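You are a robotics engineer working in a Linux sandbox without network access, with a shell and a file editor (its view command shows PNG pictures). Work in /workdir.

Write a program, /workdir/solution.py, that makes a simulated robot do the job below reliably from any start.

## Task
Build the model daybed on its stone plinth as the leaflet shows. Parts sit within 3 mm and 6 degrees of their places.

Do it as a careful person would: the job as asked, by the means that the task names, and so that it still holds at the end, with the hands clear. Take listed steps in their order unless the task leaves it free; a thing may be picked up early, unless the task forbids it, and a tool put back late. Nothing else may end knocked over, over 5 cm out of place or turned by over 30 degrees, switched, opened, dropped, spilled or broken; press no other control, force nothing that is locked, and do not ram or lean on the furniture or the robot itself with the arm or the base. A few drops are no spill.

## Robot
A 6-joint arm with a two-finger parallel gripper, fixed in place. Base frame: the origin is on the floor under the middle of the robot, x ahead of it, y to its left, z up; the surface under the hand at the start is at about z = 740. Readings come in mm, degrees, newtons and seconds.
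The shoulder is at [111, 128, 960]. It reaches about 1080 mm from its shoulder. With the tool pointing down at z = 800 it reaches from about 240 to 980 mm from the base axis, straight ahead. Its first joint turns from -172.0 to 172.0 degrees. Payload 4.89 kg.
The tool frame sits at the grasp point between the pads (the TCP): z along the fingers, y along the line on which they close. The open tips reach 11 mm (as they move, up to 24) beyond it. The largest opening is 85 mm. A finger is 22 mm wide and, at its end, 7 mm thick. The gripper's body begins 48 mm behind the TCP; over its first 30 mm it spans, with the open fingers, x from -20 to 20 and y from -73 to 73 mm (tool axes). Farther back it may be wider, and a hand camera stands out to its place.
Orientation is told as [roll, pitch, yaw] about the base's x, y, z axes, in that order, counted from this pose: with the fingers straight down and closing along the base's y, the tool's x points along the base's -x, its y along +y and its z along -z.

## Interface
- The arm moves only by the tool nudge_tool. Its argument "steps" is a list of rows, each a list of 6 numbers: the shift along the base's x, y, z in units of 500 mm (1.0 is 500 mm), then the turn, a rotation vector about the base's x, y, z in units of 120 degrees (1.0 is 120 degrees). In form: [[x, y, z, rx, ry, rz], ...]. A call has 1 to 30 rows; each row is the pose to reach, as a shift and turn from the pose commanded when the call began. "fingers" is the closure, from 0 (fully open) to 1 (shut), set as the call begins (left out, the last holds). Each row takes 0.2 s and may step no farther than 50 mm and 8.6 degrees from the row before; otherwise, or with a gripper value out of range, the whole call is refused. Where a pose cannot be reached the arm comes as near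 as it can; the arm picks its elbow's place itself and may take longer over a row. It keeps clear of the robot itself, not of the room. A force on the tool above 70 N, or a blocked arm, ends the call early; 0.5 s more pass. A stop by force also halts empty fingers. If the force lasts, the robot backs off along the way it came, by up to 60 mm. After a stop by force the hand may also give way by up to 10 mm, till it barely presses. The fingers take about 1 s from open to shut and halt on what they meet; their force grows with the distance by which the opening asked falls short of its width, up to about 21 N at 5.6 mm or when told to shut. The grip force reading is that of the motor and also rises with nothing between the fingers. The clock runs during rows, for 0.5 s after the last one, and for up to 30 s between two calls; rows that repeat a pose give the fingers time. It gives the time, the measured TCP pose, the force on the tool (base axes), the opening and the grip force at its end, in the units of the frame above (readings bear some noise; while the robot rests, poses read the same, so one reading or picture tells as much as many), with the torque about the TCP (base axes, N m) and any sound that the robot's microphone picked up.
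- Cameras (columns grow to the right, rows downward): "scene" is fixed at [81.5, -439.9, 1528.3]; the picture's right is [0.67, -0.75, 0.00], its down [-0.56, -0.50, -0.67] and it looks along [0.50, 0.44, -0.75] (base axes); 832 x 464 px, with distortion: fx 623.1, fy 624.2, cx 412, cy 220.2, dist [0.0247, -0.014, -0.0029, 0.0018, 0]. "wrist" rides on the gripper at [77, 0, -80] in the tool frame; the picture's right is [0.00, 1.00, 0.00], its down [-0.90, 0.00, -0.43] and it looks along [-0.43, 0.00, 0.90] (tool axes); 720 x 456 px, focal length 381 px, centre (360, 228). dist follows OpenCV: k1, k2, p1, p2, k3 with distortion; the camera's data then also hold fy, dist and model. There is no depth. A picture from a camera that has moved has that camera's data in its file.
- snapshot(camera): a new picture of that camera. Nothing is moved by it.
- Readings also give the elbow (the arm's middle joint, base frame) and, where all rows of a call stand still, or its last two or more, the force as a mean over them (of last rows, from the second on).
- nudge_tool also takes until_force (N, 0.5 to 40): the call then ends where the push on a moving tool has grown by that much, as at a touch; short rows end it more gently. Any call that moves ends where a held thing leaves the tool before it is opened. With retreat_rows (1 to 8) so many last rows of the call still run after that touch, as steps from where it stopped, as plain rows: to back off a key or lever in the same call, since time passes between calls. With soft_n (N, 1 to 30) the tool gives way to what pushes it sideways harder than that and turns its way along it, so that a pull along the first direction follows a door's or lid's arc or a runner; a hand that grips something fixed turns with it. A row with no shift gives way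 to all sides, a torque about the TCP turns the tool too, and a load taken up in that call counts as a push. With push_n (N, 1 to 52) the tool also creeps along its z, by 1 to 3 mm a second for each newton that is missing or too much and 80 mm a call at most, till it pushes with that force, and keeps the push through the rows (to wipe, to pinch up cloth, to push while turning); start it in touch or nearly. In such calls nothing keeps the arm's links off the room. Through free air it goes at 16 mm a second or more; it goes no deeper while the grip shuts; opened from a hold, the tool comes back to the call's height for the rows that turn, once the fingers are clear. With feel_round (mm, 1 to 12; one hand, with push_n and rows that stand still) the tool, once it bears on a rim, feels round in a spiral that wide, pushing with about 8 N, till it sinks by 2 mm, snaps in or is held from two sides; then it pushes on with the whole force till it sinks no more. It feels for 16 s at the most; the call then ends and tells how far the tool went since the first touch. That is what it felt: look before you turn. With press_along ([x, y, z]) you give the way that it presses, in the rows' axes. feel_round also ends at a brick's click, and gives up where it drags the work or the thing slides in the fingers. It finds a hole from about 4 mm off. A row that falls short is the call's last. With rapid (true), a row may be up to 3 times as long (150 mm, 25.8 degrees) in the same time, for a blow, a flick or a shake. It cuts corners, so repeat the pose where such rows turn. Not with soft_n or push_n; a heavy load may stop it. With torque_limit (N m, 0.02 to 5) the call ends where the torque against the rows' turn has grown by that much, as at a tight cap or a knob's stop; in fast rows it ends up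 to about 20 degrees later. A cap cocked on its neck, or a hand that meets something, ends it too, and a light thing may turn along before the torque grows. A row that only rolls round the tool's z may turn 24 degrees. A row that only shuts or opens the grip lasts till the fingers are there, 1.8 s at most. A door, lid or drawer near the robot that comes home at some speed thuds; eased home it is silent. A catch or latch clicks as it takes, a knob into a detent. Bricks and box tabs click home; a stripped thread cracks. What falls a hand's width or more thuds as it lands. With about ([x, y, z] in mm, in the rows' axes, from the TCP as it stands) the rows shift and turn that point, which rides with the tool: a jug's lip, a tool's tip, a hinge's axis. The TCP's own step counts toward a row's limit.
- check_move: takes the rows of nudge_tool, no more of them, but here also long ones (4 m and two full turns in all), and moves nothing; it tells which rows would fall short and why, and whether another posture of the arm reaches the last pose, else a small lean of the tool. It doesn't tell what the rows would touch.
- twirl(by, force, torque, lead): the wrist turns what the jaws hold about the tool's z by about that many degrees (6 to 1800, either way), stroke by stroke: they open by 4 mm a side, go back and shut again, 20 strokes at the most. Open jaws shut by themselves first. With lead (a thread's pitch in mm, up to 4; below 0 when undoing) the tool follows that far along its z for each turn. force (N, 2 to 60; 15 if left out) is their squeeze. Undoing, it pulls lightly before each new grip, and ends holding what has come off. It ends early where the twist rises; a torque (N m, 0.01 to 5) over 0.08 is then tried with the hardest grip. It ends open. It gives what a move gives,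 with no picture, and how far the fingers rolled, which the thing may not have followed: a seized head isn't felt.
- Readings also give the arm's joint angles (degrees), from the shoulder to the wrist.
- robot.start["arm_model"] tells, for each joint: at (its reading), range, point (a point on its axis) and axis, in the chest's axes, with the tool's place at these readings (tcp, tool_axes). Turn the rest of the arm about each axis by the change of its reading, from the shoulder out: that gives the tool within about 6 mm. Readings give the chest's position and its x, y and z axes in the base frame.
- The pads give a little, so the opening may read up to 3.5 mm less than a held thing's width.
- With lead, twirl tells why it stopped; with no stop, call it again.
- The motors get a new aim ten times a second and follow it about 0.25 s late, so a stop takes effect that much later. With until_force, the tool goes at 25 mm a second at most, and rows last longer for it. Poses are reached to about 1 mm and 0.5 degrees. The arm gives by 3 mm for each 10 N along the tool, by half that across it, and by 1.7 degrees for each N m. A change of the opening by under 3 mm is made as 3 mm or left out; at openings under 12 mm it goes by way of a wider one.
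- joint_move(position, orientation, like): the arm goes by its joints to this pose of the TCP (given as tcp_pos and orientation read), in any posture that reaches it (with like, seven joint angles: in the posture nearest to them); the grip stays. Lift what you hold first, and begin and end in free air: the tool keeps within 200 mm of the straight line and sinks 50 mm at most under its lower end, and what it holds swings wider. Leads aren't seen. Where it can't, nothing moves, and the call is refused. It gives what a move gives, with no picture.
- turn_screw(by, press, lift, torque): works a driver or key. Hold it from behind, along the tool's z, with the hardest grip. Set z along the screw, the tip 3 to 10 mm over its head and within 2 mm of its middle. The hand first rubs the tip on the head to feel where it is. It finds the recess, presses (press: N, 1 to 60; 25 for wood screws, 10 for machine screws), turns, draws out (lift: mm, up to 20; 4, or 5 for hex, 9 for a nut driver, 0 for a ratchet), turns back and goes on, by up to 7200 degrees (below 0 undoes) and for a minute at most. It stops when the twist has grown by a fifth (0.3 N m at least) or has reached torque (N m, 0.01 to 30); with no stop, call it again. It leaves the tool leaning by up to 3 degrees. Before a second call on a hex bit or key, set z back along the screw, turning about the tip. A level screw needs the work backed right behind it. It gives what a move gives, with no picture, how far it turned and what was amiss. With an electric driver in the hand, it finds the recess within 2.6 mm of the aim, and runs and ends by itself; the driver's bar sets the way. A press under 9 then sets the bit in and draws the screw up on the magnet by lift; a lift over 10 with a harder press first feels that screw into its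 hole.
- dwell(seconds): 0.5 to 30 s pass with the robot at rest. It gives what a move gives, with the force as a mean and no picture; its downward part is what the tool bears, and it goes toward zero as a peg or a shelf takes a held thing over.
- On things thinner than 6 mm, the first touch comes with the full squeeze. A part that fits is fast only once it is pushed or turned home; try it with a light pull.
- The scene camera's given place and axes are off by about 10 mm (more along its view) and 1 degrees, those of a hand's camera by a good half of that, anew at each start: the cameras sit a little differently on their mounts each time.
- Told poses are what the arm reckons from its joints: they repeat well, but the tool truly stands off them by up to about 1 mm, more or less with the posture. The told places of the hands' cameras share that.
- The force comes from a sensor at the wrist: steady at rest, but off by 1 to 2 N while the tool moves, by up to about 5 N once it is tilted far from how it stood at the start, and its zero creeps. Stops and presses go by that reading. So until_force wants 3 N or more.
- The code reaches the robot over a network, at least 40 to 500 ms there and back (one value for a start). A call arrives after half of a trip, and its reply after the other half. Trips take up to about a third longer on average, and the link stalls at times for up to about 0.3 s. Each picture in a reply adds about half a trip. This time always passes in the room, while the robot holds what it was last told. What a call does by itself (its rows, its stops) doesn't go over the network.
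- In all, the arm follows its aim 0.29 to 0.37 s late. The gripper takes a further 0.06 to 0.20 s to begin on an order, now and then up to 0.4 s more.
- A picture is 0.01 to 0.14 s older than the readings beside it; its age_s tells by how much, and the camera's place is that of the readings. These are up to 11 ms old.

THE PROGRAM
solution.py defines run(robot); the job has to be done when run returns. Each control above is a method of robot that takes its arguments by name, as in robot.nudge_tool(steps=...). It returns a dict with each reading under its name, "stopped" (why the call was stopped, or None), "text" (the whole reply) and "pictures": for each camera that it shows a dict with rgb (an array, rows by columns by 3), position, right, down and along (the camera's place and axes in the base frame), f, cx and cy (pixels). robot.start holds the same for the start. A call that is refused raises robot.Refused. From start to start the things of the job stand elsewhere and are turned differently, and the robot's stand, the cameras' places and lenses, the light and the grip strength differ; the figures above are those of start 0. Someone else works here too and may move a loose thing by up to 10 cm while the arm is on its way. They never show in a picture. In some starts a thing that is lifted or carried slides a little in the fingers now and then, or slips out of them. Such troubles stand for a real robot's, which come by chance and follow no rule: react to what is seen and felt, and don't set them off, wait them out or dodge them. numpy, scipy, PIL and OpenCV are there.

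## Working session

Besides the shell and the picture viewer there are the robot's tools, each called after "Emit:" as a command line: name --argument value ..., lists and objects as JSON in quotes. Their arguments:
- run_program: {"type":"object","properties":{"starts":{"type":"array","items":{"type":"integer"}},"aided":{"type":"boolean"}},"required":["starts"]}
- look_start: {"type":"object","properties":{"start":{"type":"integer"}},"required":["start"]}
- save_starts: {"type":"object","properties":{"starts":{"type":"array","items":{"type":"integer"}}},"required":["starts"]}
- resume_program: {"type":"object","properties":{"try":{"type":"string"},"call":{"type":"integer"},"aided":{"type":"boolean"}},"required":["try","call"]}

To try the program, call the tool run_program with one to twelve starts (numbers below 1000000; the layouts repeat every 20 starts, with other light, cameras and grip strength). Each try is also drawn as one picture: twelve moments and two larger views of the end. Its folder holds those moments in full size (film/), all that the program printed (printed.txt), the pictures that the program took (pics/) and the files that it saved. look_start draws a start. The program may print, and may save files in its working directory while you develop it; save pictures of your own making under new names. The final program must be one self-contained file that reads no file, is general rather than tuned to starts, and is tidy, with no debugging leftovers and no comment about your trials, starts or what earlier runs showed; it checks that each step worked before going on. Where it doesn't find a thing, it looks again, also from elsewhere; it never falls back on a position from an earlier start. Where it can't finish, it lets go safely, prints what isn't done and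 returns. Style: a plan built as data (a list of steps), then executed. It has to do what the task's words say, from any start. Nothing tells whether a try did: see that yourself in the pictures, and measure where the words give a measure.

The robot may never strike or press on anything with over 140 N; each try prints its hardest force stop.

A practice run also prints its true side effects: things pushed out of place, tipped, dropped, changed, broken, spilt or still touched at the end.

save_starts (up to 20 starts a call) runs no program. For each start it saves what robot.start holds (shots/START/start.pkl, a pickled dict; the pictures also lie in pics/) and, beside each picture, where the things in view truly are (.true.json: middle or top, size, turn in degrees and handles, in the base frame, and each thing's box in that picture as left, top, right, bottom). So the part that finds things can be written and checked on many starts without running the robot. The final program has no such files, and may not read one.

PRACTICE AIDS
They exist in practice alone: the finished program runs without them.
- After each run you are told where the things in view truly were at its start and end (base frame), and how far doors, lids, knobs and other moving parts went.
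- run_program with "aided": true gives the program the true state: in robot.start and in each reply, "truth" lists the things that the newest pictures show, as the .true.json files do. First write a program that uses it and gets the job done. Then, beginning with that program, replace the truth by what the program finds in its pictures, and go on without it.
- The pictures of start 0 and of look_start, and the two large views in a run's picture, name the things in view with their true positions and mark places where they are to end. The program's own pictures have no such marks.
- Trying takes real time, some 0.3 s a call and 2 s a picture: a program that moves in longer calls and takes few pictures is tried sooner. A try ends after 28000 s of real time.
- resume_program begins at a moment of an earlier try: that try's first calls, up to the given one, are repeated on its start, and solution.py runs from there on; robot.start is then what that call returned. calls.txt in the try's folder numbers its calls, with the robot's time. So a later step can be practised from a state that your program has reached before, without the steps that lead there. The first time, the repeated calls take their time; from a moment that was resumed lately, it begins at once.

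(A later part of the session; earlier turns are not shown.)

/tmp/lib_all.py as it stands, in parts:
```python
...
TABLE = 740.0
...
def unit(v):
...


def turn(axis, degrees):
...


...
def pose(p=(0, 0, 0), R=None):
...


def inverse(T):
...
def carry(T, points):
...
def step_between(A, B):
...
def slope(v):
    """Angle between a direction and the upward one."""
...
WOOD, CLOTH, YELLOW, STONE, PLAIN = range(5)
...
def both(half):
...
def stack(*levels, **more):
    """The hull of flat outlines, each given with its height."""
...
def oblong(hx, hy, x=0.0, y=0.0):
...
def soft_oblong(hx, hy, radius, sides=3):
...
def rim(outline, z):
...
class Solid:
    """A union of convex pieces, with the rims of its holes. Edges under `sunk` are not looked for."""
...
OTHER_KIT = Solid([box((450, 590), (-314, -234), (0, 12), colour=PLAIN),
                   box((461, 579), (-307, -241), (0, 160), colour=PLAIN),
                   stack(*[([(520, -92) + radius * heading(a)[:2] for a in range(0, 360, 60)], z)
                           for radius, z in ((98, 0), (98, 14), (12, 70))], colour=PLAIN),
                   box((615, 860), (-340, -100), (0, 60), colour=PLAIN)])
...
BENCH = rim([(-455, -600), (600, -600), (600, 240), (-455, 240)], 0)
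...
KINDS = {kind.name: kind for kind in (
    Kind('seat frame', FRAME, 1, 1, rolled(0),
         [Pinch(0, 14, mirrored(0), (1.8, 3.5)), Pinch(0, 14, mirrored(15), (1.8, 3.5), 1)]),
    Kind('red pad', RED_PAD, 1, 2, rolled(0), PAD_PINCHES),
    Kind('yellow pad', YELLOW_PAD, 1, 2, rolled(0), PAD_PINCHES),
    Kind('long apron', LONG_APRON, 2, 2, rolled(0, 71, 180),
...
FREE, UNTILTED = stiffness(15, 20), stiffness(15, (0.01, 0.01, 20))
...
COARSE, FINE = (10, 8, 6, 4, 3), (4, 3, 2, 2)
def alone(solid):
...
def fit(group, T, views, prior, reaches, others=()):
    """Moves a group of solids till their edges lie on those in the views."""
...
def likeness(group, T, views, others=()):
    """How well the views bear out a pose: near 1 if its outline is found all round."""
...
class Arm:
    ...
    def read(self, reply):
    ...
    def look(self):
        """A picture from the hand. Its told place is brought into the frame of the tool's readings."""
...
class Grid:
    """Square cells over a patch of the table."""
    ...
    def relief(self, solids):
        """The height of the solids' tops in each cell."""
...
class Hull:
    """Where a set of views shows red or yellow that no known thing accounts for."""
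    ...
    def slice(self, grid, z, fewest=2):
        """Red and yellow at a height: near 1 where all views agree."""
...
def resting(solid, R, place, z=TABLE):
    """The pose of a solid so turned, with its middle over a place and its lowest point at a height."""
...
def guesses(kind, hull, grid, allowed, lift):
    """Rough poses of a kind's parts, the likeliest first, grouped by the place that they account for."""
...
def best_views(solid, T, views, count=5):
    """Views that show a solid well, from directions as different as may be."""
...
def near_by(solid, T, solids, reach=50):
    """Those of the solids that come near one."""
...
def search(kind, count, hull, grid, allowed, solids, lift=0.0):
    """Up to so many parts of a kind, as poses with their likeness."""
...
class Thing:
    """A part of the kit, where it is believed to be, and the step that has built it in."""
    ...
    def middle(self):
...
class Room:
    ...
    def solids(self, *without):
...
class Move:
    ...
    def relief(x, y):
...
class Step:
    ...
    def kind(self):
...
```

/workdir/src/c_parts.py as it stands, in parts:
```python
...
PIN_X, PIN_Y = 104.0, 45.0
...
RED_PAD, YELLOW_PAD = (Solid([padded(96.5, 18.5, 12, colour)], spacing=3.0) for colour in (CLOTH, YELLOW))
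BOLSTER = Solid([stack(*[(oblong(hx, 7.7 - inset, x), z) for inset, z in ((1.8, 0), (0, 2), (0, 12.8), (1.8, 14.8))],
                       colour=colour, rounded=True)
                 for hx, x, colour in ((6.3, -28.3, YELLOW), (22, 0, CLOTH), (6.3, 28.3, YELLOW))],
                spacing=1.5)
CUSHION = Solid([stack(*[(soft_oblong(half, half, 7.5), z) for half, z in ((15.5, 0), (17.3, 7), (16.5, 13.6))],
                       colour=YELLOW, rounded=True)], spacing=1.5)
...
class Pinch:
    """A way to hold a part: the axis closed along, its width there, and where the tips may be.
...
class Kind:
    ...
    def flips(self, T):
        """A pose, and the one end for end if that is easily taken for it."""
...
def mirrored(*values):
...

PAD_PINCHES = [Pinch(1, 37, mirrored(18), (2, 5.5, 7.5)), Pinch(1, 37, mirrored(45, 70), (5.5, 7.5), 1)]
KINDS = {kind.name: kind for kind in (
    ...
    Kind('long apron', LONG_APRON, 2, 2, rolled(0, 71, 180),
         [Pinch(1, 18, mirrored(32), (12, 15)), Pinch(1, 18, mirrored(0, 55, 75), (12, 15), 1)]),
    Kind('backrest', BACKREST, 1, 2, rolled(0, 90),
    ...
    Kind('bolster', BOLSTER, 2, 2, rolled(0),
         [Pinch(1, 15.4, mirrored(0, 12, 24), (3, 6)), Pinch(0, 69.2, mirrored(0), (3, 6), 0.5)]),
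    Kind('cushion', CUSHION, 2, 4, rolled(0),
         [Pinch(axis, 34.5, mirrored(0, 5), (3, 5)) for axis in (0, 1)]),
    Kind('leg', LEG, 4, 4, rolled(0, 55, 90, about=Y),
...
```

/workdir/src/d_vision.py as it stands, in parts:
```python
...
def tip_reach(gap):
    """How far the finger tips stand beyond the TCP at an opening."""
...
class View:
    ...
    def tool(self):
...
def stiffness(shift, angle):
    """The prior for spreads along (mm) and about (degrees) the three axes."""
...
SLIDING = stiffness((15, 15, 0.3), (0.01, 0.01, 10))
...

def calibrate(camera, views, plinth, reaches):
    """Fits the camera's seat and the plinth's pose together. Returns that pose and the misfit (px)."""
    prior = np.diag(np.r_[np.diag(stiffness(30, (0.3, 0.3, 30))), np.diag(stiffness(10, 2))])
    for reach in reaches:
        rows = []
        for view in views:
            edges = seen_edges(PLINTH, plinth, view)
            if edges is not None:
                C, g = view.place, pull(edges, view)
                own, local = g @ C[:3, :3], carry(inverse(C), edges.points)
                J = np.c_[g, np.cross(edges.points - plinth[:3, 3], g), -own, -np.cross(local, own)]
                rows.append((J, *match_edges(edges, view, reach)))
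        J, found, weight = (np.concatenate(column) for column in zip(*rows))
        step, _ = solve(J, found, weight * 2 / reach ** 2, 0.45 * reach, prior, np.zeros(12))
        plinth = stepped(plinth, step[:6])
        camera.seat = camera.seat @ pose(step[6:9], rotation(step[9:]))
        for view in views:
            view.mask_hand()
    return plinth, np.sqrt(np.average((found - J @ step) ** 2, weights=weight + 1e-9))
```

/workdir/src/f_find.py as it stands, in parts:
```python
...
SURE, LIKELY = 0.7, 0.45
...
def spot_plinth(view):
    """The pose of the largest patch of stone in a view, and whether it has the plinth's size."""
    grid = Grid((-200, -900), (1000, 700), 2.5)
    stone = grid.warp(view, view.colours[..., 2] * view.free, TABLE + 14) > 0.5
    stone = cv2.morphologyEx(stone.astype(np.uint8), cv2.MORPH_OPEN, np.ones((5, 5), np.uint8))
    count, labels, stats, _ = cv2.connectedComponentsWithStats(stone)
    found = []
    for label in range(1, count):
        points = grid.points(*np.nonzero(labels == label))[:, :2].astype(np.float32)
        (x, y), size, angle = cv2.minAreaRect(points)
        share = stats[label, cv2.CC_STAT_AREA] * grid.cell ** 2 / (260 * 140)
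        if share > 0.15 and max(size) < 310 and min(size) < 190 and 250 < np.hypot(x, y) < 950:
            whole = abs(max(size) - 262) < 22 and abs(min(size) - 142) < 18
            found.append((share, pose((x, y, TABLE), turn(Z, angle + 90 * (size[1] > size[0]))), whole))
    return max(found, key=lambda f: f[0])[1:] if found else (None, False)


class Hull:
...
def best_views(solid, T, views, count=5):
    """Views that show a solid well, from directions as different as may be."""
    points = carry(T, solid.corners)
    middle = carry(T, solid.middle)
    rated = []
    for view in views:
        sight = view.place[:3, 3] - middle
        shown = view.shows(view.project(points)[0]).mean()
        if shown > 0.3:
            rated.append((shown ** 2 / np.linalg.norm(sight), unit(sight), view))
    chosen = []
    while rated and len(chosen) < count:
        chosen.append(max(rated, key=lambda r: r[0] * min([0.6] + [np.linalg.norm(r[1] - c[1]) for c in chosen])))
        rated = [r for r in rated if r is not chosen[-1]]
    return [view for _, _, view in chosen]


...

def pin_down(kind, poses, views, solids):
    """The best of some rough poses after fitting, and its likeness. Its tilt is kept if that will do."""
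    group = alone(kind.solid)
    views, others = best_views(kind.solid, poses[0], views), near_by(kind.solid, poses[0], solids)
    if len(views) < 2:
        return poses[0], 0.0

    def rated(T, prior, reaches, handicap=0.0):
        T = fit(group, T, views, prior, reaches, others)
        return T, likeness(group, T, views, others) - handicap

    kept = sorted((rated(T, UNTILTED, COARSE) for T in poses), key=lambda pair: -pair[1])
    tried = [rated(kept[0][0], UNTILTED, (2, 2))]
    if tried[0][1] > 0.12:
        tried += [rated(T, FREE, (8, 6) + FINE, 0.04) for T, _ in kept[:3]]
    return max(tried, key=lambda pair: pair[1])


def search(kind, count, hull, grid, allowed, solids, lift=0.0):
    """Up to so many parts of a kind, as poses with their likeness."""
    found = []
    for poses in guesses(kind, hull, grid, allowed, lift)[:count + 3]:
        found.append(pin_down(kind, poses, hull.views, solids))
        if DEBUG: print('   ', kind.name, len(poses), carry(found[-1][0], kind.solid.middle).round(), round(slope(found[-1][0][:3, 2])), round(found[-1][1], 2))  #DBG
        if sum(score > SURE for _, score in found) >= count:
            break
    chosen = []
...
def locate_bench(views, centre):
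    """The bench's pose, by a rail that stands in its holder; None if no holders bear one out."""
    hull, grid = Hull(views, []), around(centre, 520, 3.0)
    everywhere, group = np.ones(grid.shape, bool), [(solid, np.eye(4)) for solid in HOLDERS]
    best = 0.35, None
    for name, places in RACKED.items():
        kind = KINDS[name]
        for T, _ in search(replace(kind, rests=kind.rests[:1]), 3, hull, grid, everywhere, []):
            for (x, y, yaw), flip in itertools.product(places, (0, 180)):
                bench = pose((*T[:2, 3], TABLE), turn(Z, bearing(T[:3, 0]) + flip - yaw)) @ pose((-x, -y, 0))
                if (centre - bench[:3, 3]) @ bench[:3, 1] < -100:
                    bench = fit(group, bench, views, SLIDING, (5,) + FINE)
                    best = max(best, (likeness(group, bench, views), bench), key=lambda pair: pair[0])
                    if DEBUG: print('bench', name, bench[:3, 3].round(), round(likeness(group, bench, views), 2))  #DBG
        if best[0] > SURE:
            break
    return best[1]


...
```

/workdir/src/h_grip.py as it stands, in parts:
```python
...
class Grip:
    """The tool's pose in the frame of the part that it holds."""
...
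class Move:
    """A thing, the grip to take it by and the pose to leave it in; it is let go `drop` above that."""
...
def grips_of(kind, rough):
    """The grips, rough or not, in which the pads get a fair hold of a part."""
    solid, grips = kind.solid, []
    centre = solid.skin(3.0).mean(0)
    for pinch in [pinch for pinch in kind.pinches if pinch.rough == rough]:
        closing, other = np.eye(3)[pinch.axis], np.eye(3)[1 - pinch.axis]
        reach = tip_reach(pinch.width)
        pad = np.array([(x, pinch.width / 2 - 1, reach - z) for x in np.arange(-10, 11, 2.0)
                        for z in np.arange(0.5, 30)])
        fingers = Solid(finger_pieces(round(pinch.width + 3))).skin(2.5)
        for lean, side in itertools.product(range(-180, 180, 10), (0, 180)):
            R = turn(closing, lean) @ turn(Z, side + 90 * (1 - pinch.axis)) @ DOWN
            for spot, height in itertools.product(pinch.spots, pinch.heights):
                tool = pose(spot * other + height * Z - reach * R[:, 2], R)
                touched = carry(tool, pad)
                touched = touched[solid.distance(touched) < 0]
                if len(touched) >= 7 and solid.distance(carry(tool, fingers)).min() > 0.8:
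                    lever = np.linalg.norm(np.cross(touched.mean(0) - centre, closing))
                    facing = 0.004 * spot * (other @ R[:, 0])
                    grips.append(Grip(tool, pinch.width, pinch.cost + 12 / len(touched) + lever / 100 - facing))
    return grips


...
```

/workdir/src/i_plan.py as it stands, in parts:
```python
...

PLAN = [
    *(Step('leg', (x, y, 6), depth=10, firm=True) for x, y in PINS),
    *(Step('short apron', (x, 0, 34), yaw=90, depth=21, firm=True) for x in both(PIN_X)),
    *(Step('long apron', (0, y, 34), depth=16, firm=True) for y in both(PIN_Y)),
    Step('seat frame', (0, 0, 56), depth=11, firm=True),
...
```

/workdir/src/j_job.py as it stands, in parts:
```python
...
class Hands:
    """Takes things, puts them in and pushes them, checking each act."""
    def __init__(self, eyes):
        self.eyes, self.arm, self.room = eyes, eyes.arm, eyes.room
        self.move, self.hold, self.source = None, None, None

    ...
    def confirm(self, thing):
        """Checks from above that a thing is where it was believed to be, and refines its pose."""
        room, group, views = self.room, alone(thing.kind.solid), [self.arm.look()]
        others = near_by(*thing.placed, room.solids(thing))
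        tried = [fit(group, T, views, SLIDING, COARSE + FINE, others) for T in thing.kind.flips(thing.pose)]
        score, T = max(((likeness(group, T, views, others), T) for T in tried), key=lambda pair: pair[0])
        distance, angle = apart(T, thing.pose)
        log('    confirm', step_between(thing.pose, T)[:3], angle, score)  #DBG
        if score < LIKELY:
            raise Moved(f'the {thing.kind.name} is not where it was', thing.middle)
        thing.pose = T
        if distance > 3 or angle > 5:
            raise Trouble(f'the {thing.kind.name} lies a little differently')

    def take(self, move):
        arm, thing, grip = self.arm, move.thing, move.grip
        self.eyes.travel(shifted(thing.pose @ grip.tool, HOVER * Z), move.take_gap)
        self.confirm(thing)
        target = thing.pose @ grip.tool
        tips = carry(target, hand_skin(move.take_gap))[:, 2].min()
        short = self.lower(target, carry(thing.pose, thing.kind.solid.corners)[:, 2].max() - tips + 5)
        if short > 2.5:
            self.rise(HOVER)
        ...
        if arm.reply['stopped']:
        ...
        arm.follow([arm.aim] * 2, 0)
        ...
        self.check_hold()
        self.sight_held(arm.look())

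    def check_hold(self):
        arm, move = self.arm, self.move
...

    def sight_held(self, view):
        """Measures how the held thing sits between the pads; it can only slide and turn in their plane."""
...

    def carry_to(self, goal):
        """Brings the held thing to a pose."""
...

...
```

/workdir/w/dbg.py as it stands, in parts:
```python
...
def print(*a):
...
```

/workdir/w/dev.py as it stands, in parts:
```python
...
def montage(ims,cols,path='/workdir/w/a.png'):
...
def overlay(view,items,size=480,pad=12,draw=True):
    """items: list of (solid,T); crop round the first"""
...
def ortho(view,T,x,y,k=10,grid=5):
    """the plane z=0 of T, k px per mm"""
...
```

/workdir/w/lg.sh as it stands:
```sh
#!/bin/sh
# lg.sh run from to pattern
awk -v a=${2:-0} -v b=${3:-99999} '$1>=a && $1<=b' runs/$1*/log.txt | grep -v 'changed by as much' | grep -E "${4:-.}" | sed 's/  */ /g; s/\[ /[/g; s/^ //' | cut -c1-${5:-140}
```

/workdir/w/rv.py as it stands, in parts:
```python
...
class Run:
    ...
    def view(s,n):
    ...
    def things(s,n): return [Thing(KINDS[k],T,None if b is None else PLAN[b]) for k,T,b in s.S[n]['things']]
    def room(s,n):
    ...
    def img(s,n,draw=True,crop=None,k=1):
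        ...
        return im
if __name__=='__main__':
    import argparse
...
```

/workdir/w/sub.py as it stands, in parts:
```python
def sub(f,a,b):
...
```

View /workdir/w/a.png

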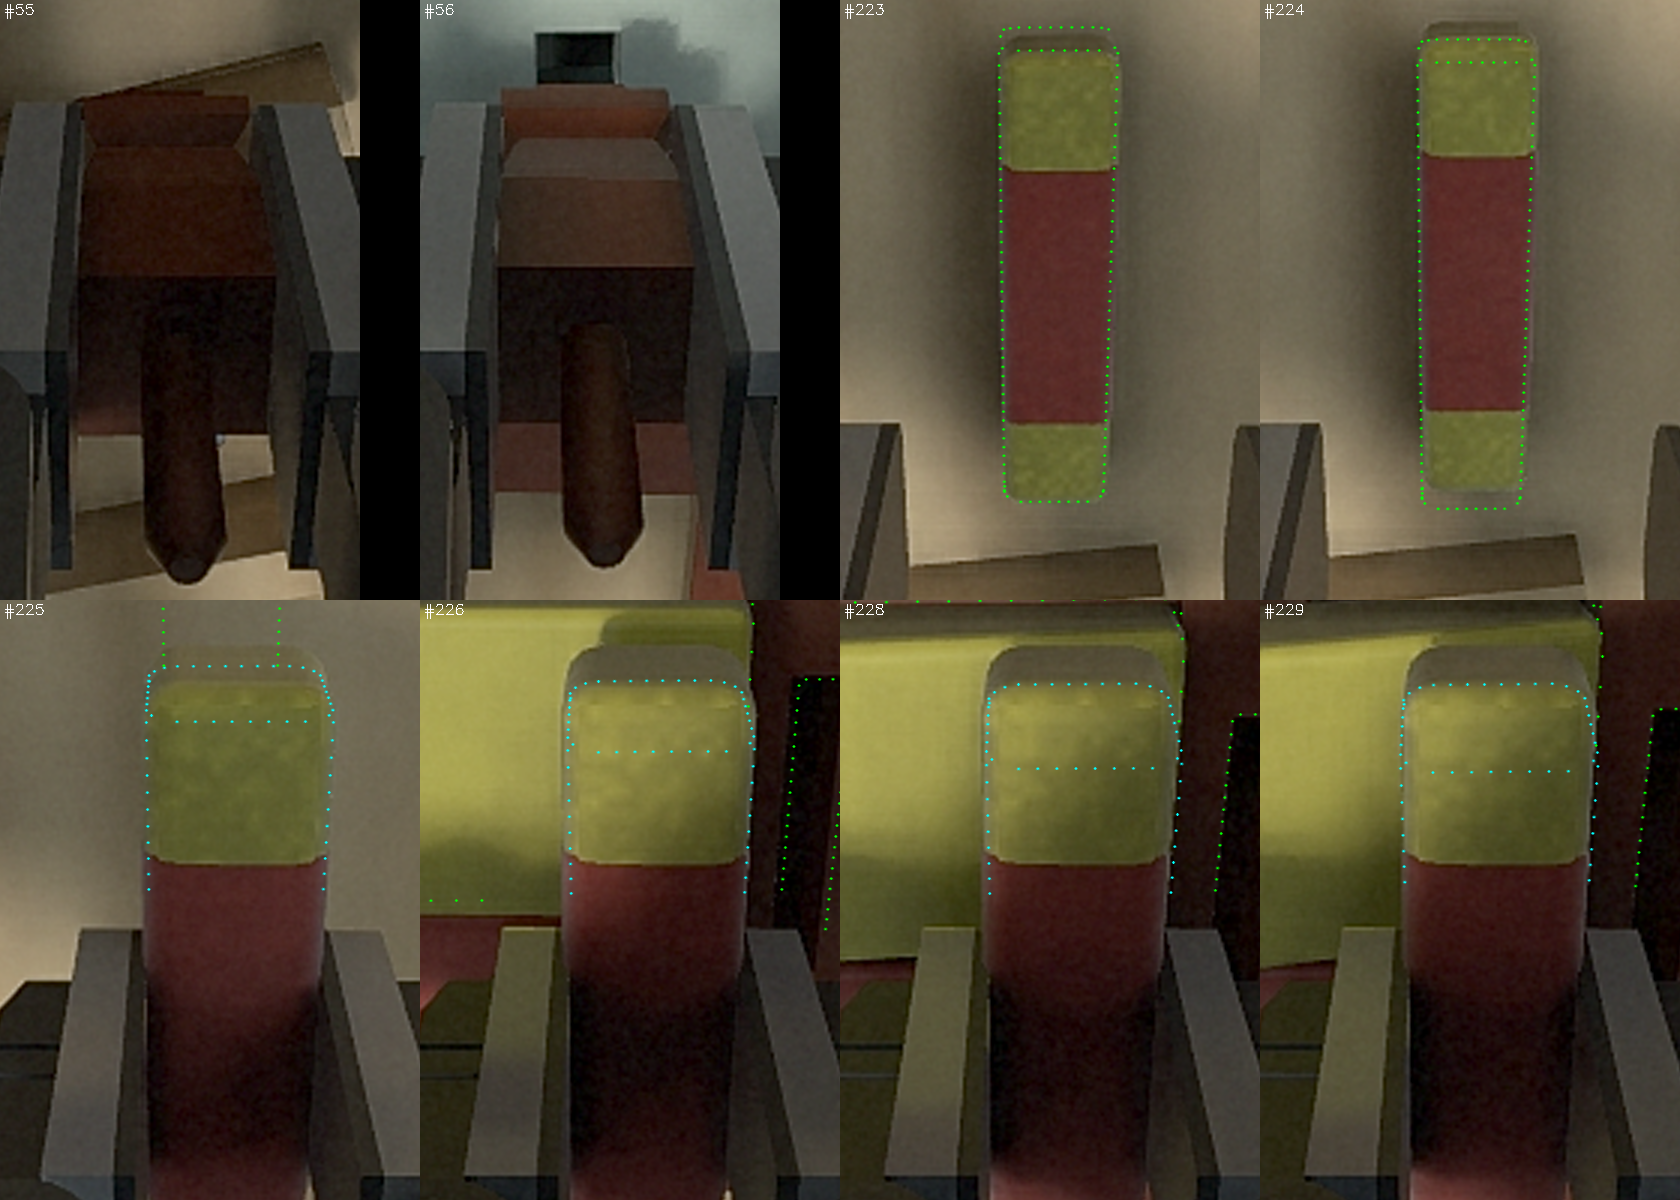

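```bash
cd /workdir && w/lg.sh 011_start0 900 2000 'STEP|confirm|took|PRINT' | sed -n '1,200p' | grep -A3 -E 'cushion|table' | head -24; python3 - <<'E'
exec(open('w/rv.py').read().split("if __name__")[0])
R=Run('011_start12'); R0=Run('011_start0')
ims=[]
def th(R,n,name,p): return min([t for t in R.things(n) if t.kind.name==name],key=lambda t:np.linalg.norm(t.middle[:2]-p))
T=pose((440,-128,755),turn(Z,86))
ims.append(ortho(R.view(236),T,(-42,42),(-14,14),10))
T=pose((676,-182,755),turn(Z,42))
ims.append(ortho(R0.view(172),T,(-42,42),(-14,14),10))
for n in (64,63):
  T=pose((854,-152,754),turn(Z,1)); ims.append(ortho(R.view(n),T,(-42,42),(-22,22),10))
montage(ims,2)
E
```

```text
1297.3 #264 STEP low table (0 0 76) from [424. 19. 752.] cost 0.3 w46 tip[0, 0, 16] tilt 0/0 gaps 64/58 drop 0.0
1300.9 #265 confirm [0.19 -0.22 -0.15] 0.04 0.95
1307.5 #265 took short 0.18 error [0.22 -0.46 0.37] gap 46.10 force [-0.19 -0.21 0.44]
1321.2 #269 STEP cushion (-50 0 76) from [730. -263. 747.] cost 0.1 w34 tip[0, 0, 3] tilt 0/0 gaps 52/46 drop 0.0
1325.9 #270 confirm [-0.39 -0.18 -0.01] 0.15 0.81
1331.7 #270 took short 0.42 error [-0.22 -0.11 0.52] gap 35.70 force [-0.2 0.21 1.12]
1388.0 #285 PRINT Trying again: the cushion does not go in
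1402.5 #286 STEP cushion (-50 0 76) from [655. -275. 747.] cost 0.1 w34 tip[0, 0, 3] tilt 0/0 gaps 52/46 drop 0.0
1405.6 #287 confirm [-0.24 -0.39 -0.02] 0.64 0.79
1411.7 #287 took short 0.53 error [0.17 -0.41 0.53] gap 35.70 force [-1.01 -0.61 0.48]
1435.8 #293 PRINT Trying again: the cushion is not in the fingers
1450.2 #297 STEP cushion (-50 0 76) from [731. -262. 745.] cost 0.3 w34 tip[0, 0, 5] tilt 6/0 gaps 52/46 drop 0.0
1454.6 #298 confirm [-1.13 -0.19 -0.02] 0.09 0.85
1460.5 #298 took short 0.33 error [-0.61 -0.26 0.49] gap 35.70 force [-0.02 0.34 0.08]
1468.0 #299 PRINT Trying again: the arm was stopped on its way: None
1482.4 #300 STEP cushion (-50 0 76) None
1482.4 #300 PRINT Trying again: there is no way to take the cushion
1499.7 #304 STEP cushion (-50 0 76) from [729. -261. 746.] cost 0.3 w34 tip[0, 0, 5] tilt 5/0 gaps 52/46 drop 0.0
1503.1 #305 confirm [-0.1 -0.18 -0.14] 1.31 0.83
1509.1 #305 took short 0.22 error [0.17 -0.12 0.21] gap 35.70 force [-0.43 -0.51 -0.13]
1517.4 #306 PRINT Trying again: the arm was stopped on its way: None
1534.8 #307 STEP cushion (-50 0 76) from [731. -260. 745.] cost 0.3 w34 tip[0, 0, 5] tilt 5/0 gaps 52/46 drop 0.0
1536.4 #308 confirm [-2.5 -3.72 -0.06] 0.06 0.74
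1536.4 #308 PRINT Trying again: the cushion lies a little differently
```

View /workdir/w/a.png

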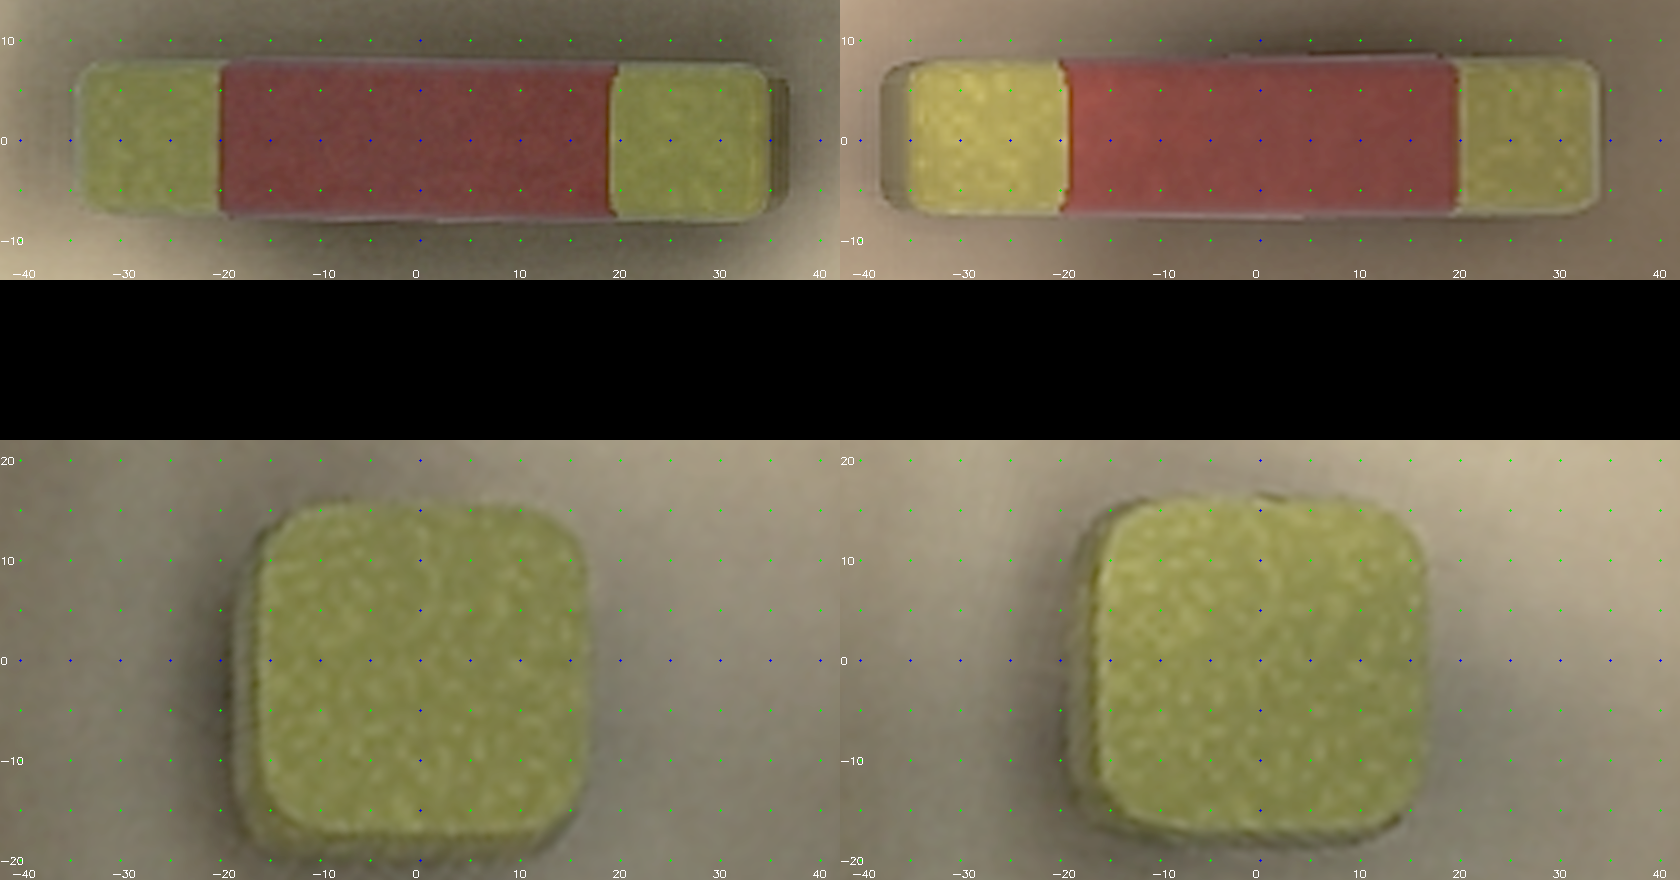

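```bash
cd /workdir && w/lg.sh 011_start0 1331 1350 | head -12;  w/lg.sh 011_start0 1400 1470 'stopped|PRINT| in |took'; awk '$0 ~ /14(6[0-9])\./' runs/011_start0/calls.txt | cut -c1-300 | tail -4; python3 - <<'E'
exec(open('w/rv.py').read().split("if __name__")[0])
R=Run('011_start12'); R0=Run('011_start0')
ims=[R0.img(n,True,(270,150,450,380),2) for n in (270,271,272)]+[R.img(n,True,(250,0,480,460),1) for n in (211,214)]
ims2=[R.img(n,True,(180,0,540,456),1) for n in (215,221,222)]+[R0.img(n,True,(180,0,540,456),1) for n in (171,269)]
montage(ims+ims2,5)
E
```

```text
1331.7 #270 took short 0.42 error [-0.22 -0.11 0.52] gap 35.70 force [-0.2 0.21 1.12]
1333.5 #271 held [-0.47 -0.25 0.68 0.12 0.08 -0.13] 0.47 0.48
1339.0 #272 held [-0.11 -0.15 0.22 0.07 -0.14 -0.07] 0.42 0.41
1339.0 #272 model [-0.11 0.2 0.11] 0.12 0.94
1339.0 #272 miss [0.08 0.29 3.11]
1341.0 #273 held [-0.12 -0.15 0.2 0.08 -0.23 -0.08] 0.42 0.42
1341.0 #273 model [0.02 0.03 0.1 ] 0.03 0.94
1341.0 #273 miss [0.47 0.18 13.65]
1343.2 #273 in short 17.22 force [-0.4 -1. 1.6] at [0.09 0.07 17.22 0.02 0.2 -0.05]
1346.4 #274 held [-1.99 0.08 -0.88 -0.04 -3.35 0.03] 0.05 0.60
1346.4 #274 model [-0.06 -0.01 -0.22] 0.02 0.95
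1346.4 #274 miss [0.93 1.89 12.72]
1411.7 #287 took short 0.53 error [0.17 -0.41 0.53] gap 35.70 force [-1.01 -0.61 0.48]
1435.8 #293 PRINT Trying again: the cushion is not in the fingers
1460.5 #298 took short 0.33 error [-0.61 -0.26 0.49] gap 35.70 force [-0.02 0.34 0.08]
1468.0 #299 PRINT Trying again: the arm was stopped on its way: None
889 1462.4 s nudge_tool
890 1462.8 s snapshot
891 1468.0 s nudge_tool
892 1469.5 s nudge_tool
```

View /workdir/w/a.png

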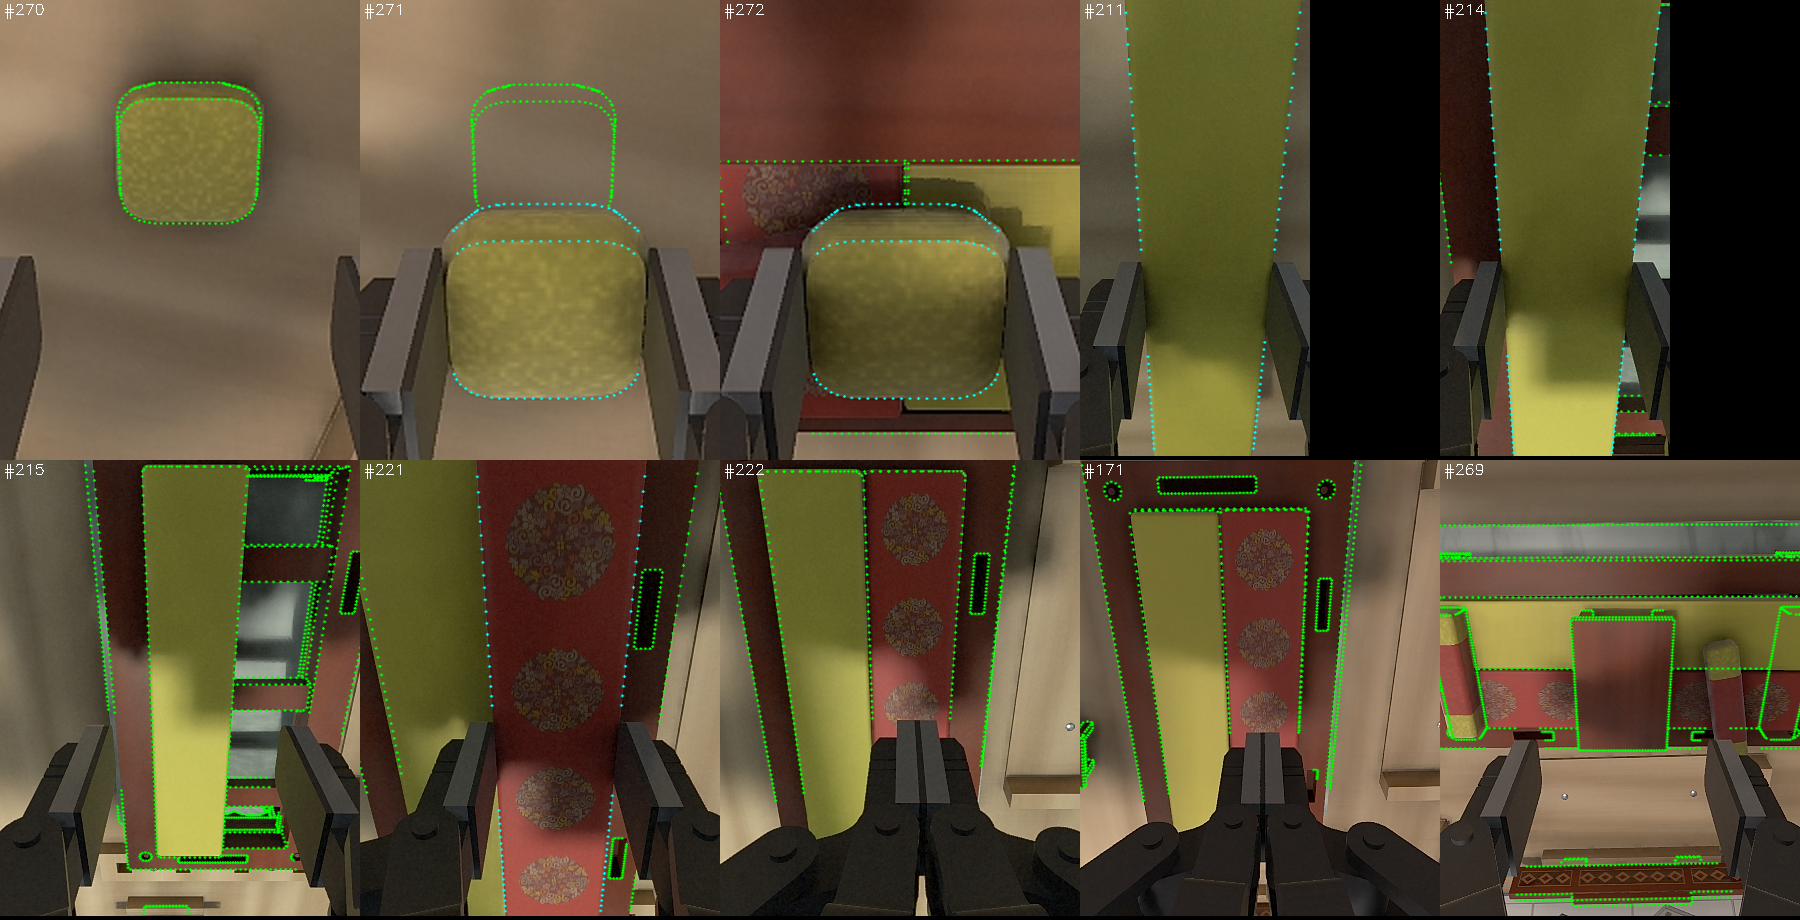

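```bash
cd /workdir && cat > w/t4.py <<'E'
exec(open('w/rv.py').read().split("if __name__")[0])
DEBUG=True
R=Run('011_start12'); V=[R.view(n) for n in range(71,88)]; room=R.room(87)
c=carry(room.bench,BENCH); grid=Grid(c.min(0),c.max(0),3.0)
hull=Hull(V,[t.placed for t in room.things]+[(OTHER_KIT,room.bench)])
allowed=grid.relief(room.clutter)<TABLE+5
for lift in (0,16): print(lift,[s for T,s in search(KINDS['leg'],1,hull,grid,allowed,room.solids(),lift)])
ims=[(np.dstack([0*(s:=hull.slice(grid,z))[...,0],s[...,1],s[...,0]])*255).astype(np.uint8) for z in (750,770)]
montage([cv2.resize(i,None,fx=1.4,fy=1.4) for i in ims]+[R.img(78,crop=(0,0,500,456))],3)
E
python3 w/t4.py
```

```text
    leg 5 [601. 236. 756.] 55 0.45
    leg 5 [ 902. -400.  750.] 91 0.28
    leg 1 [ 905. -405.  739.] 0 0.25
0 []
    leg 5 [600. 237. 775.] 51 0.38
    leg 5 [ 905. -418.  748.] 94 0.26
16 []
```

View /workdir/w/a.png

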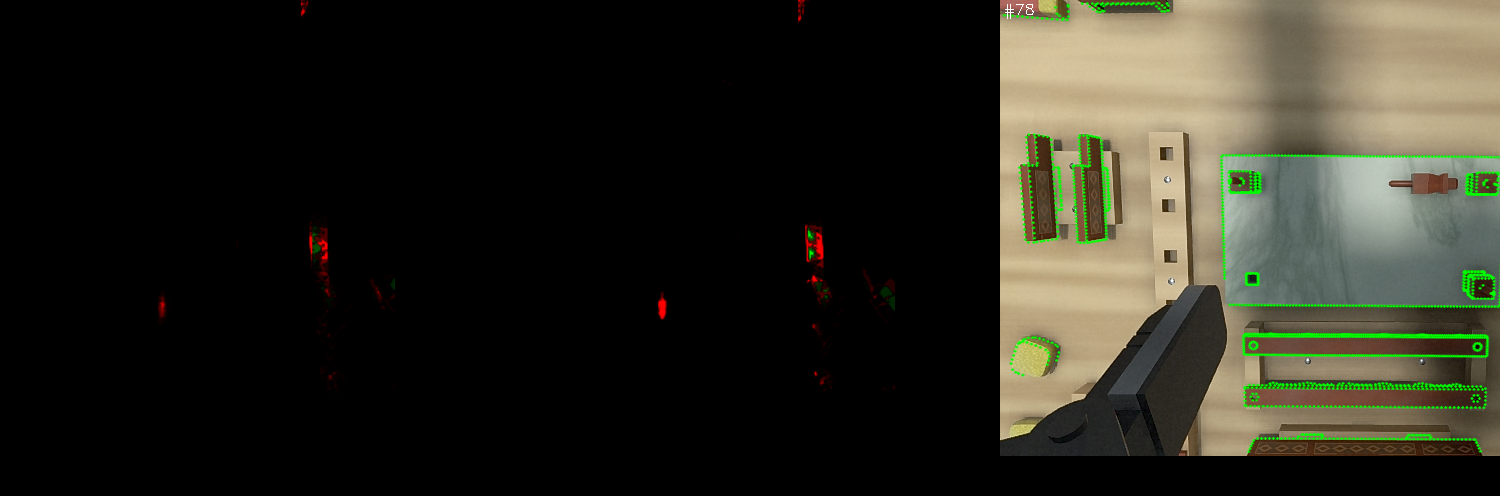

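```bash
cd /workdir && cat >> w/t4.py <<'E'
k=KINDS['leg']; ims=[]
for P in guesses(k,hull,grid,allowed,16)[:1]:
    vs=best_views(k.solid,P[0],V); oth=near_by(k.solid,P[0],room.solids())
    for T in P:
        U=fit(alone(k.solid),T,vs,UNTILTED,COARSE,oth); W=fit(alone(k.solid),U,vs,FREE,(8,6)+FINE,oth)
        print(carry(T,k.solid.middle),T[:3,2],carry(U,k.solid.middle),likeness(alone(k.solid),U,vs,oth),W[:3,2],likeness(alone(k.solid),W,vs,oth))
T=resting(k.solid,turn(Z,-90)@turn(Y,90),(600,233),756)
U=fit(alone(k.solid),T,vs,UNTILTED,COARSE,oth); print(carry(U,k.solid.middle),U[:3,2],likeness(alone(k.solid),U,vs,oth))
montage([overlay(v,[(k.solid,U)],300) for v in vs],5)
E
python3 w/t4.py | tail -6
```

```text
[598.74 244.75 765.  ] [0. 1. 0.] [600.81 244.33 765.33] 0.33087892044712536 [0.1  1.   0.01] 0.34526547249083744
[598.74 244.75 765.  ] [-0. -1.  0.] [599.49 243.99 763.67] 0.31774318764705123 [ 0.07 -1.    0.06] 0.2978129438933027
[598.74 241.75 786.5 ] [0. 0. 1.] [599.62 243.45 779.3 ] 0.28676125565460064 [-0.    0.05  1.  ] 0.309952989856713
[597.96 245.79 776.77] [-0.14  0.81  0.57] [599.2  246.31 779.19] 0.27996990430903507 [-0.02  0.83  0.56] 0.2569529464137249
[599.53 243.72 776.77] [ 0.14 -0.81  0.57] [600.31 238.35 775.86] 0.38695303843446055 [ 0.01 -0.78  0.63] 0.4204414131346575
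[600.61 233.31 765.61] [-0.01 -1.    0.  ] 0.634861031961279
```

View /workdir/w/a.png

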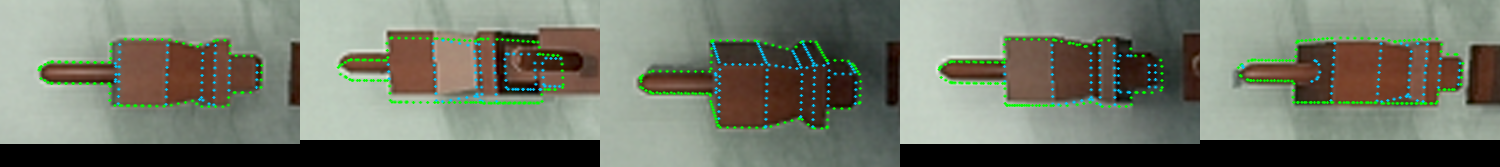

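```bash
cd /workdir && python3 - <<'E'
exec(open('w/sub.py').read())
s=open('src/c_parts.py').read()
a,b=s.index("BOLSTER = "),s.index("CUSHION = ")
s=s[:a]+'''BOLSTER = Solid([stack(*[(outline, z) for z in (0, 15)], colour=colour, rounded=True) for outline, colour in (
    (oblong(19.6, 7.6), CLOTH),
    *(([(s * x, y) for x, y in soft_oblong(34.5, 7.6, 3, 2) if x > 0] + [(s * 19.6, y) for y in both(7.6)], YELLOW)
      for s in (-1, 1)))],
    [rim([(x, y) for y in both(7)], 15) for x in both(19.6)], spacing=1.5)
'''+s[b:]
open('src/c_parts.py','w').write(s)
sub('c_parts.py',"((15.5, 0), (17.3, 7), (16.5, 13.6))","((16, 0), (17.6, 7), (16.4, 13.8))")
sub('c_parts.py',"Pinch(1, 15.4, mirrored(0, 12, 24), (3, 6)), Pinch(0, 69.2,","Pinch(1, 16, mirrored(0, 12, 24), (3, 6)), Pinch(0, 70,")
sub('c_parts.py',"Pinch(axis, 34.5,","Pinch(axis, 35.7,")
sub('c_parts.py',"[Pinch(1, 37, mirrored(18), (2, 5.5, 7.5)), Pinch(1, 37, mirrored(45, 70), (5.5, 7.5), 1)]","[Pinch(1, 37, mirrored(30), (2, 5.5, 7.5)), Pinch(1, 37, mirrored(0, 50, 70), (5.5, 7.5), 1)]")
sub('c_parts.py',"[Pinch(1, 18, mirrored(32), (12, 15)), Pinch(1, 18, mirrored(0, 55, 75), (12, 15), 1)]","[Pinch(1, 18, mirrored(40), (11, 15)), Pinch(1, 18, mirrored(0, 20, 60, 75), (11, 15), 1)]")
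sub('h_grip.py',"pinch.width / 2 - 1, reach","pinch.width / 2 - 1.3, reach")
sub('i_plan.py',"(x, 0, 34), yaw=90, depth=21, firm=True) for x in both(PIN_X))","(x, 0, 34), yaw=90, depth=21, firm=True) for x in both(PIN_X + 0.4))")
sub('i_plan.py',"(0, y, 34), depth=16, firm=True) for y in both(PIN_Y))","(0, y, 34), depth=17, firm=True) for y in both(PIN_Y + 0.6))")
sub('i_plan.py',"PLAN = [\n","# The aprons are set outward on their pins, so that they clear one another's shoulders.\nPLAN = [\n")
sub('f_find.py','''    if tried[0][1] > 0.12:
        tried += [rated(T, FREE, (8, 6) + FINE, 0.04) for T, _ in kept[:3]]
    return max(tried, key=lambda pair: pair[1])
''','''    if tried[0][1] > 0.12:
        tried += [rated(T, FREE, (8, 6) + FINE, 0.04) for T, _ in kept[:3]]
    best = max(tried, key=lambda pair: pair[1])
    if thorough and 0.25 < best[1] < SURE:
        middle, lengthwise = pose(kind.solid.middle), np.eye(3)[np.argmax(kind.solid.high - kind.solid.low)]
        starts = [(T @ pose(by * lengthwise), UNTILTED, 0.0) for T, _ in kept[:4] for by in both(9)]
        best = max(best, *(rated(T, prior, COARSE + FINE, cost) for T, prior, cost in starts), key=lambda pair: pair[1])
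        for axis, angle in itertools.product(np.eye(3), both(22)):
            if best[1] < SURE:
                T = best[0] @ middle @ pose(R=turn(axis, angle)) @ inverse(middle)
                best = max(best, rated(T, FREE, COARSE + FINE, 0.04), key=lambda pair: pair[1])
    return best
''')
sub('f_find.py',"def pin_down(kind, poses, views, solids):","def pin_down(kind, poses, views, solids, thorough=False):")
sub('f_find.py','''    chosen = []
    for T, score in sorted(found''','''    if sum(score > 0.6 for _, score in found) < count:
        for index in sorted(range(len(found)), key=lambda i: -found[i][1])[:count + 1]:
            if found[index][1] < 0.6:
                found[index] = pin_down(kind, [found[index][0], *groups[index]], hull.views, solids, True)
                if DEBUG: print('     thorough', carry(found[index][0], kind.solid.middle).round(), round(slope(found[index][0][:3, 2])), round(found[index][1], 2))  #DBG
    chosen = []
    for T, score in sorted(found''')
sub('f_find.py','''    found = []
    for poses in guesses(kind, hull, grid, allowed, lift)[:count + 3]:
''','''    found, groups = [], guesses(kind, hull, grid, allowed, lift)[:count + 3]
    for poses in groups:
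''')
sub('f_find.py',"search(replace(kind, rests=kind.rests[:1]), 3, hull","search(replace(kind, rests=kind.rests[:1]), kind.count + 1, hull")
sub('d_vision.py','''def calibrate(''','''def refit(group, poses, views, prior, others=()):
    """The likeliest pose near some given ones, and its likeness; a fit near the first one is favoured."""
    tried = [fit(group, poses[0], views, prior, FINE, others)]
    tried += [fit(group, T, views, prior, COARSE + FINE, others) for T in poses]
    scores = np.array([likeness(group, T, views, others) for T in tried])
    best = np.argmax(scores + 0.03 * (np.arange(len(tried)) == 0))
    return tried[best], scores[best]


def calibrate(''')
sub('j_job.py','''        tried = [fit(group, T, views, SLIDING, COARSE + FINE, others) for T in thing.kind.flips(thing.pose)]
        score, T = max(((likeness(group, T, views, others), T) for T in tried), key=lambda pair: pair[0])
''','''        T, score = refit(group, thing.kind.flips(thing.pose), views, SLIDING, others)
''')
s=open('src/j_job.py').read()
a,b=s.index("    def sight_held("),s.index("    def carry_to(")
s=s[:a]+'''    def sight_held(self, view, doubt=0.08):
        """Measures how the held thing sits between the pads.

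        It may sink and tip there at any time. As the background can mislead, any other shift is
        only believed if it fits better by the `doubt`.
        """
        thing, grip = self.move.thing, self.move.grip
        closing = view.tool[:3, 1]
        level = unit(np.cross(closing, -Z))
        tips = pose(carry(view.tool, tip_reach(grip.width) * Z), np.array([level, closing, np.cross(level, closing)]).T)
        group = [(thing.kind.solid, inverse(tips) @ view.tool @ self.hold)]
        axes = np.kron(np.eye(2), tips[:3, :3])
        sinking, shifting = (axes @ stiffness(*spread) @ axes.T for spread in (
            ((0.03, 0.03, 2), (0.02, 3, 0.02)), ((1.5, 0.5, 1.5), (0.4, 3, 0.4))))
        before = likeness(group, tips, [view])
        T, score = refit(group, [tips], [view], sinking)
        if score < self.clearness - 0.15:
            starts = [tips @ pose(sunk * Z, turn(Y, tipped)) for sunk in (0, 3, 7) for tipped in (0, -6, 6, -15, 15)]
            T, score = refit(group, starts, [view], sinking)
        other, other_score = refit(group, [T], [view], shifting)
        if other_score > score + doubt:
            T, score = other, other_score
        log('    held', step_between(np.eye(4), inverse(tips) @ T) * (1, 1, 1, 57, 57, 57), before, score, other_score)  #DBG
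        if score > before + doubt / 4:
            self.hold = inverse(view.tool) @ T @ group[0][1]
        thing.pose = view.tool @ self.hold
        return max(score, before)

'''+s[b:]
open('src/j_job.py','w').write(s)
sub('j_job.py','''        self.sight_held(arm.look())

    def check_hold''','''        self.clearness = 0.6
        self.clearness = self.sight_held(arm.look(), 0.02)

    def check_hold''')
sub('j_job.py',"self.move, self.hold, self.source = None, None, None","self.move, self.hold, self.source, self.clearness = None, None, None, 0.0")
E
cat > w/t5.py <<'E'
exec(open('w/rv.py').read().split("if __name__")[0])
def log(*a): print(*[round(float(x),2) if isinstance(x,(float,np.floating)) else x for x in a])
def replay(R,ns):
    d=R.S[ns[0]]; nm,H,w,goal=d['held']; h=Hands.__new__(Hands); h.hold=H; h.clearness=.6
    h.move=Move(0,Thing(KINDS[nm],np.eye(4)),Grip(None,w,0),goal,0,0,0); print(nm,ns)
    for i,n in enumerate(ns):
        s=h.sight_held(R.view(n),0.08 if i else 0.02)
        if not i: h.clearness=s
    return h
if __name__=='__main__':
    R=Run('011_start12'); R0=Run('011_start0')
    replay(R,range(225,230)); replay(R,range(55,60)); replay(R0,range(73,82)); replay(R0,range(271,275))
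    for RR,n,p in ((R,223,(606,-209)),(R,236,(440,-128)),(R0,172,(676,-182))):
        t=min(RR.things(n),key=lambda t:np.linalg.norm(t.middle[:2]-p)); T,s=refit(alone(BOLSTER),[t.pose],[RR.view(n)],SLIDING); print(t.middle,T[:3,3],s)
E
python3 w/t5.py; python3 w/t4.py | head -9
```

```text
bolster range(225, 230)
    held [ 0.51  0.03  1.38  0.    2.38 -0.08] 0.13 0.37 0.37
    held [ 2.52 -0.36 -2.3  -0.02  0.93 -0.06] 0.32 0.4 0.4
    held [ 0.   -0.    0.56 -0.   -1.91 -0.  ] 0.33 0.37 0.4
    held [ 1.05  0.08 -0.99 -0.01  0.8   0.37] 0.35 0.44 0.44
    held [-0.   -0.01 -0.01 -0.   -0.05 -0.  ] 0.4 0.41 0.44
leg range(55, 60)
    held [ 0.22 -0.29 -0.89  0.11  0.18 -0.04] 0.46 0.87 0.87
    held [ 0.   -0.01  1.4  -0.    0.29  0.  ] 0.15 0.79 0.81
    held [ 0.   -0.01  0.06 -0.    0.11  0.  ] 0.66 0.66 0.68
    held [-0.   -0.01  0.17 -0.    0.31  0.  ] 0.66 0.63 0.65
    held [-0.   -0.01  0.15 -0.    0.28  0.  ] 0.65 0.63 0.64
long apron range(73, 82)
    held [-0.74 -0.    0.73 -0.   -0.32  0.11] 0.82 1.01 1.01
    held [ 0.01 -0.01 -0.36 -0.   -0.16 -0.01] 0.91 0.92 0.92
    held [ 0.01 -0.01 -0.14 -0.   -0.41 -0.01] 0.94 0.95 0.97
    held [ 0.   -0.01 -0.07 -0.    0.03 -0.01] 0.88 0.88 0.94
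    held [ 0.   -0.01 -0.1  -0.    0.33 -0.02] 0.87 0.88 0.91
    held [ 0.   -0.01 -0.03  0.    2.54 -0.02] 0.74 0.9 0.93
    held [ 0.   -0.01 -0.08  0.    0.01 -0.02] 0.9 0.91 0.93
    held [ 0.   -0.01 -0.05  0.    0.08 -0.02] 0.9 0.91 0.93
    held [ 0.   -0.01 -0.62 -0.   -0.92 -0.01] 0.9 0.86 0.92
cushion range(271, 275)
    held [ 0.28 -0.51 -1.37  0.06  9.97 -0.08] 0.41 0.66 0.66
    held [ 0.    0.   -0.02 -0.   -0.69 -0.  ] 0.5 0.49 0.49
    held [ 0.   -0.   -0.05 -0.   -0.81 -0.  ] 0.53 0.5 0.5
    held [ 0.    0.   -3.07 -0.   -2.42  0.  ] 0.03 0.64 0.66
[ 606.19 -208.59  747.5 ] [ 605.99 -209.57  740.05] 0.6665579551673979
[ 439.51 -127.54  747.5 ] [ 439.85 -128.63  740.01] 0.6233359665383319
[ 675.77 -181.93  747.5 ] [ 675.88 -181.7   740.  ] 0.762956292063231
    leg 5 [601. 236. 756.] 55 0.45
    leg 5 [ 902. -400.  750.] 91 0.28
    leg 1 [ 905. -405.  739.] 0 0.25
     thorough [601. 233. 766.] 90 0.65
     thorough [ 901. -406.  757.] 91 0.33
0 [np.float64(0.6452199527951273)]
    leg 5 [600. 237. 775.] 51 0.38
    leg 5 [ 905. -418.  748.] 94 0.26
     thorough [601. 233. 766.] 90 0.65
```

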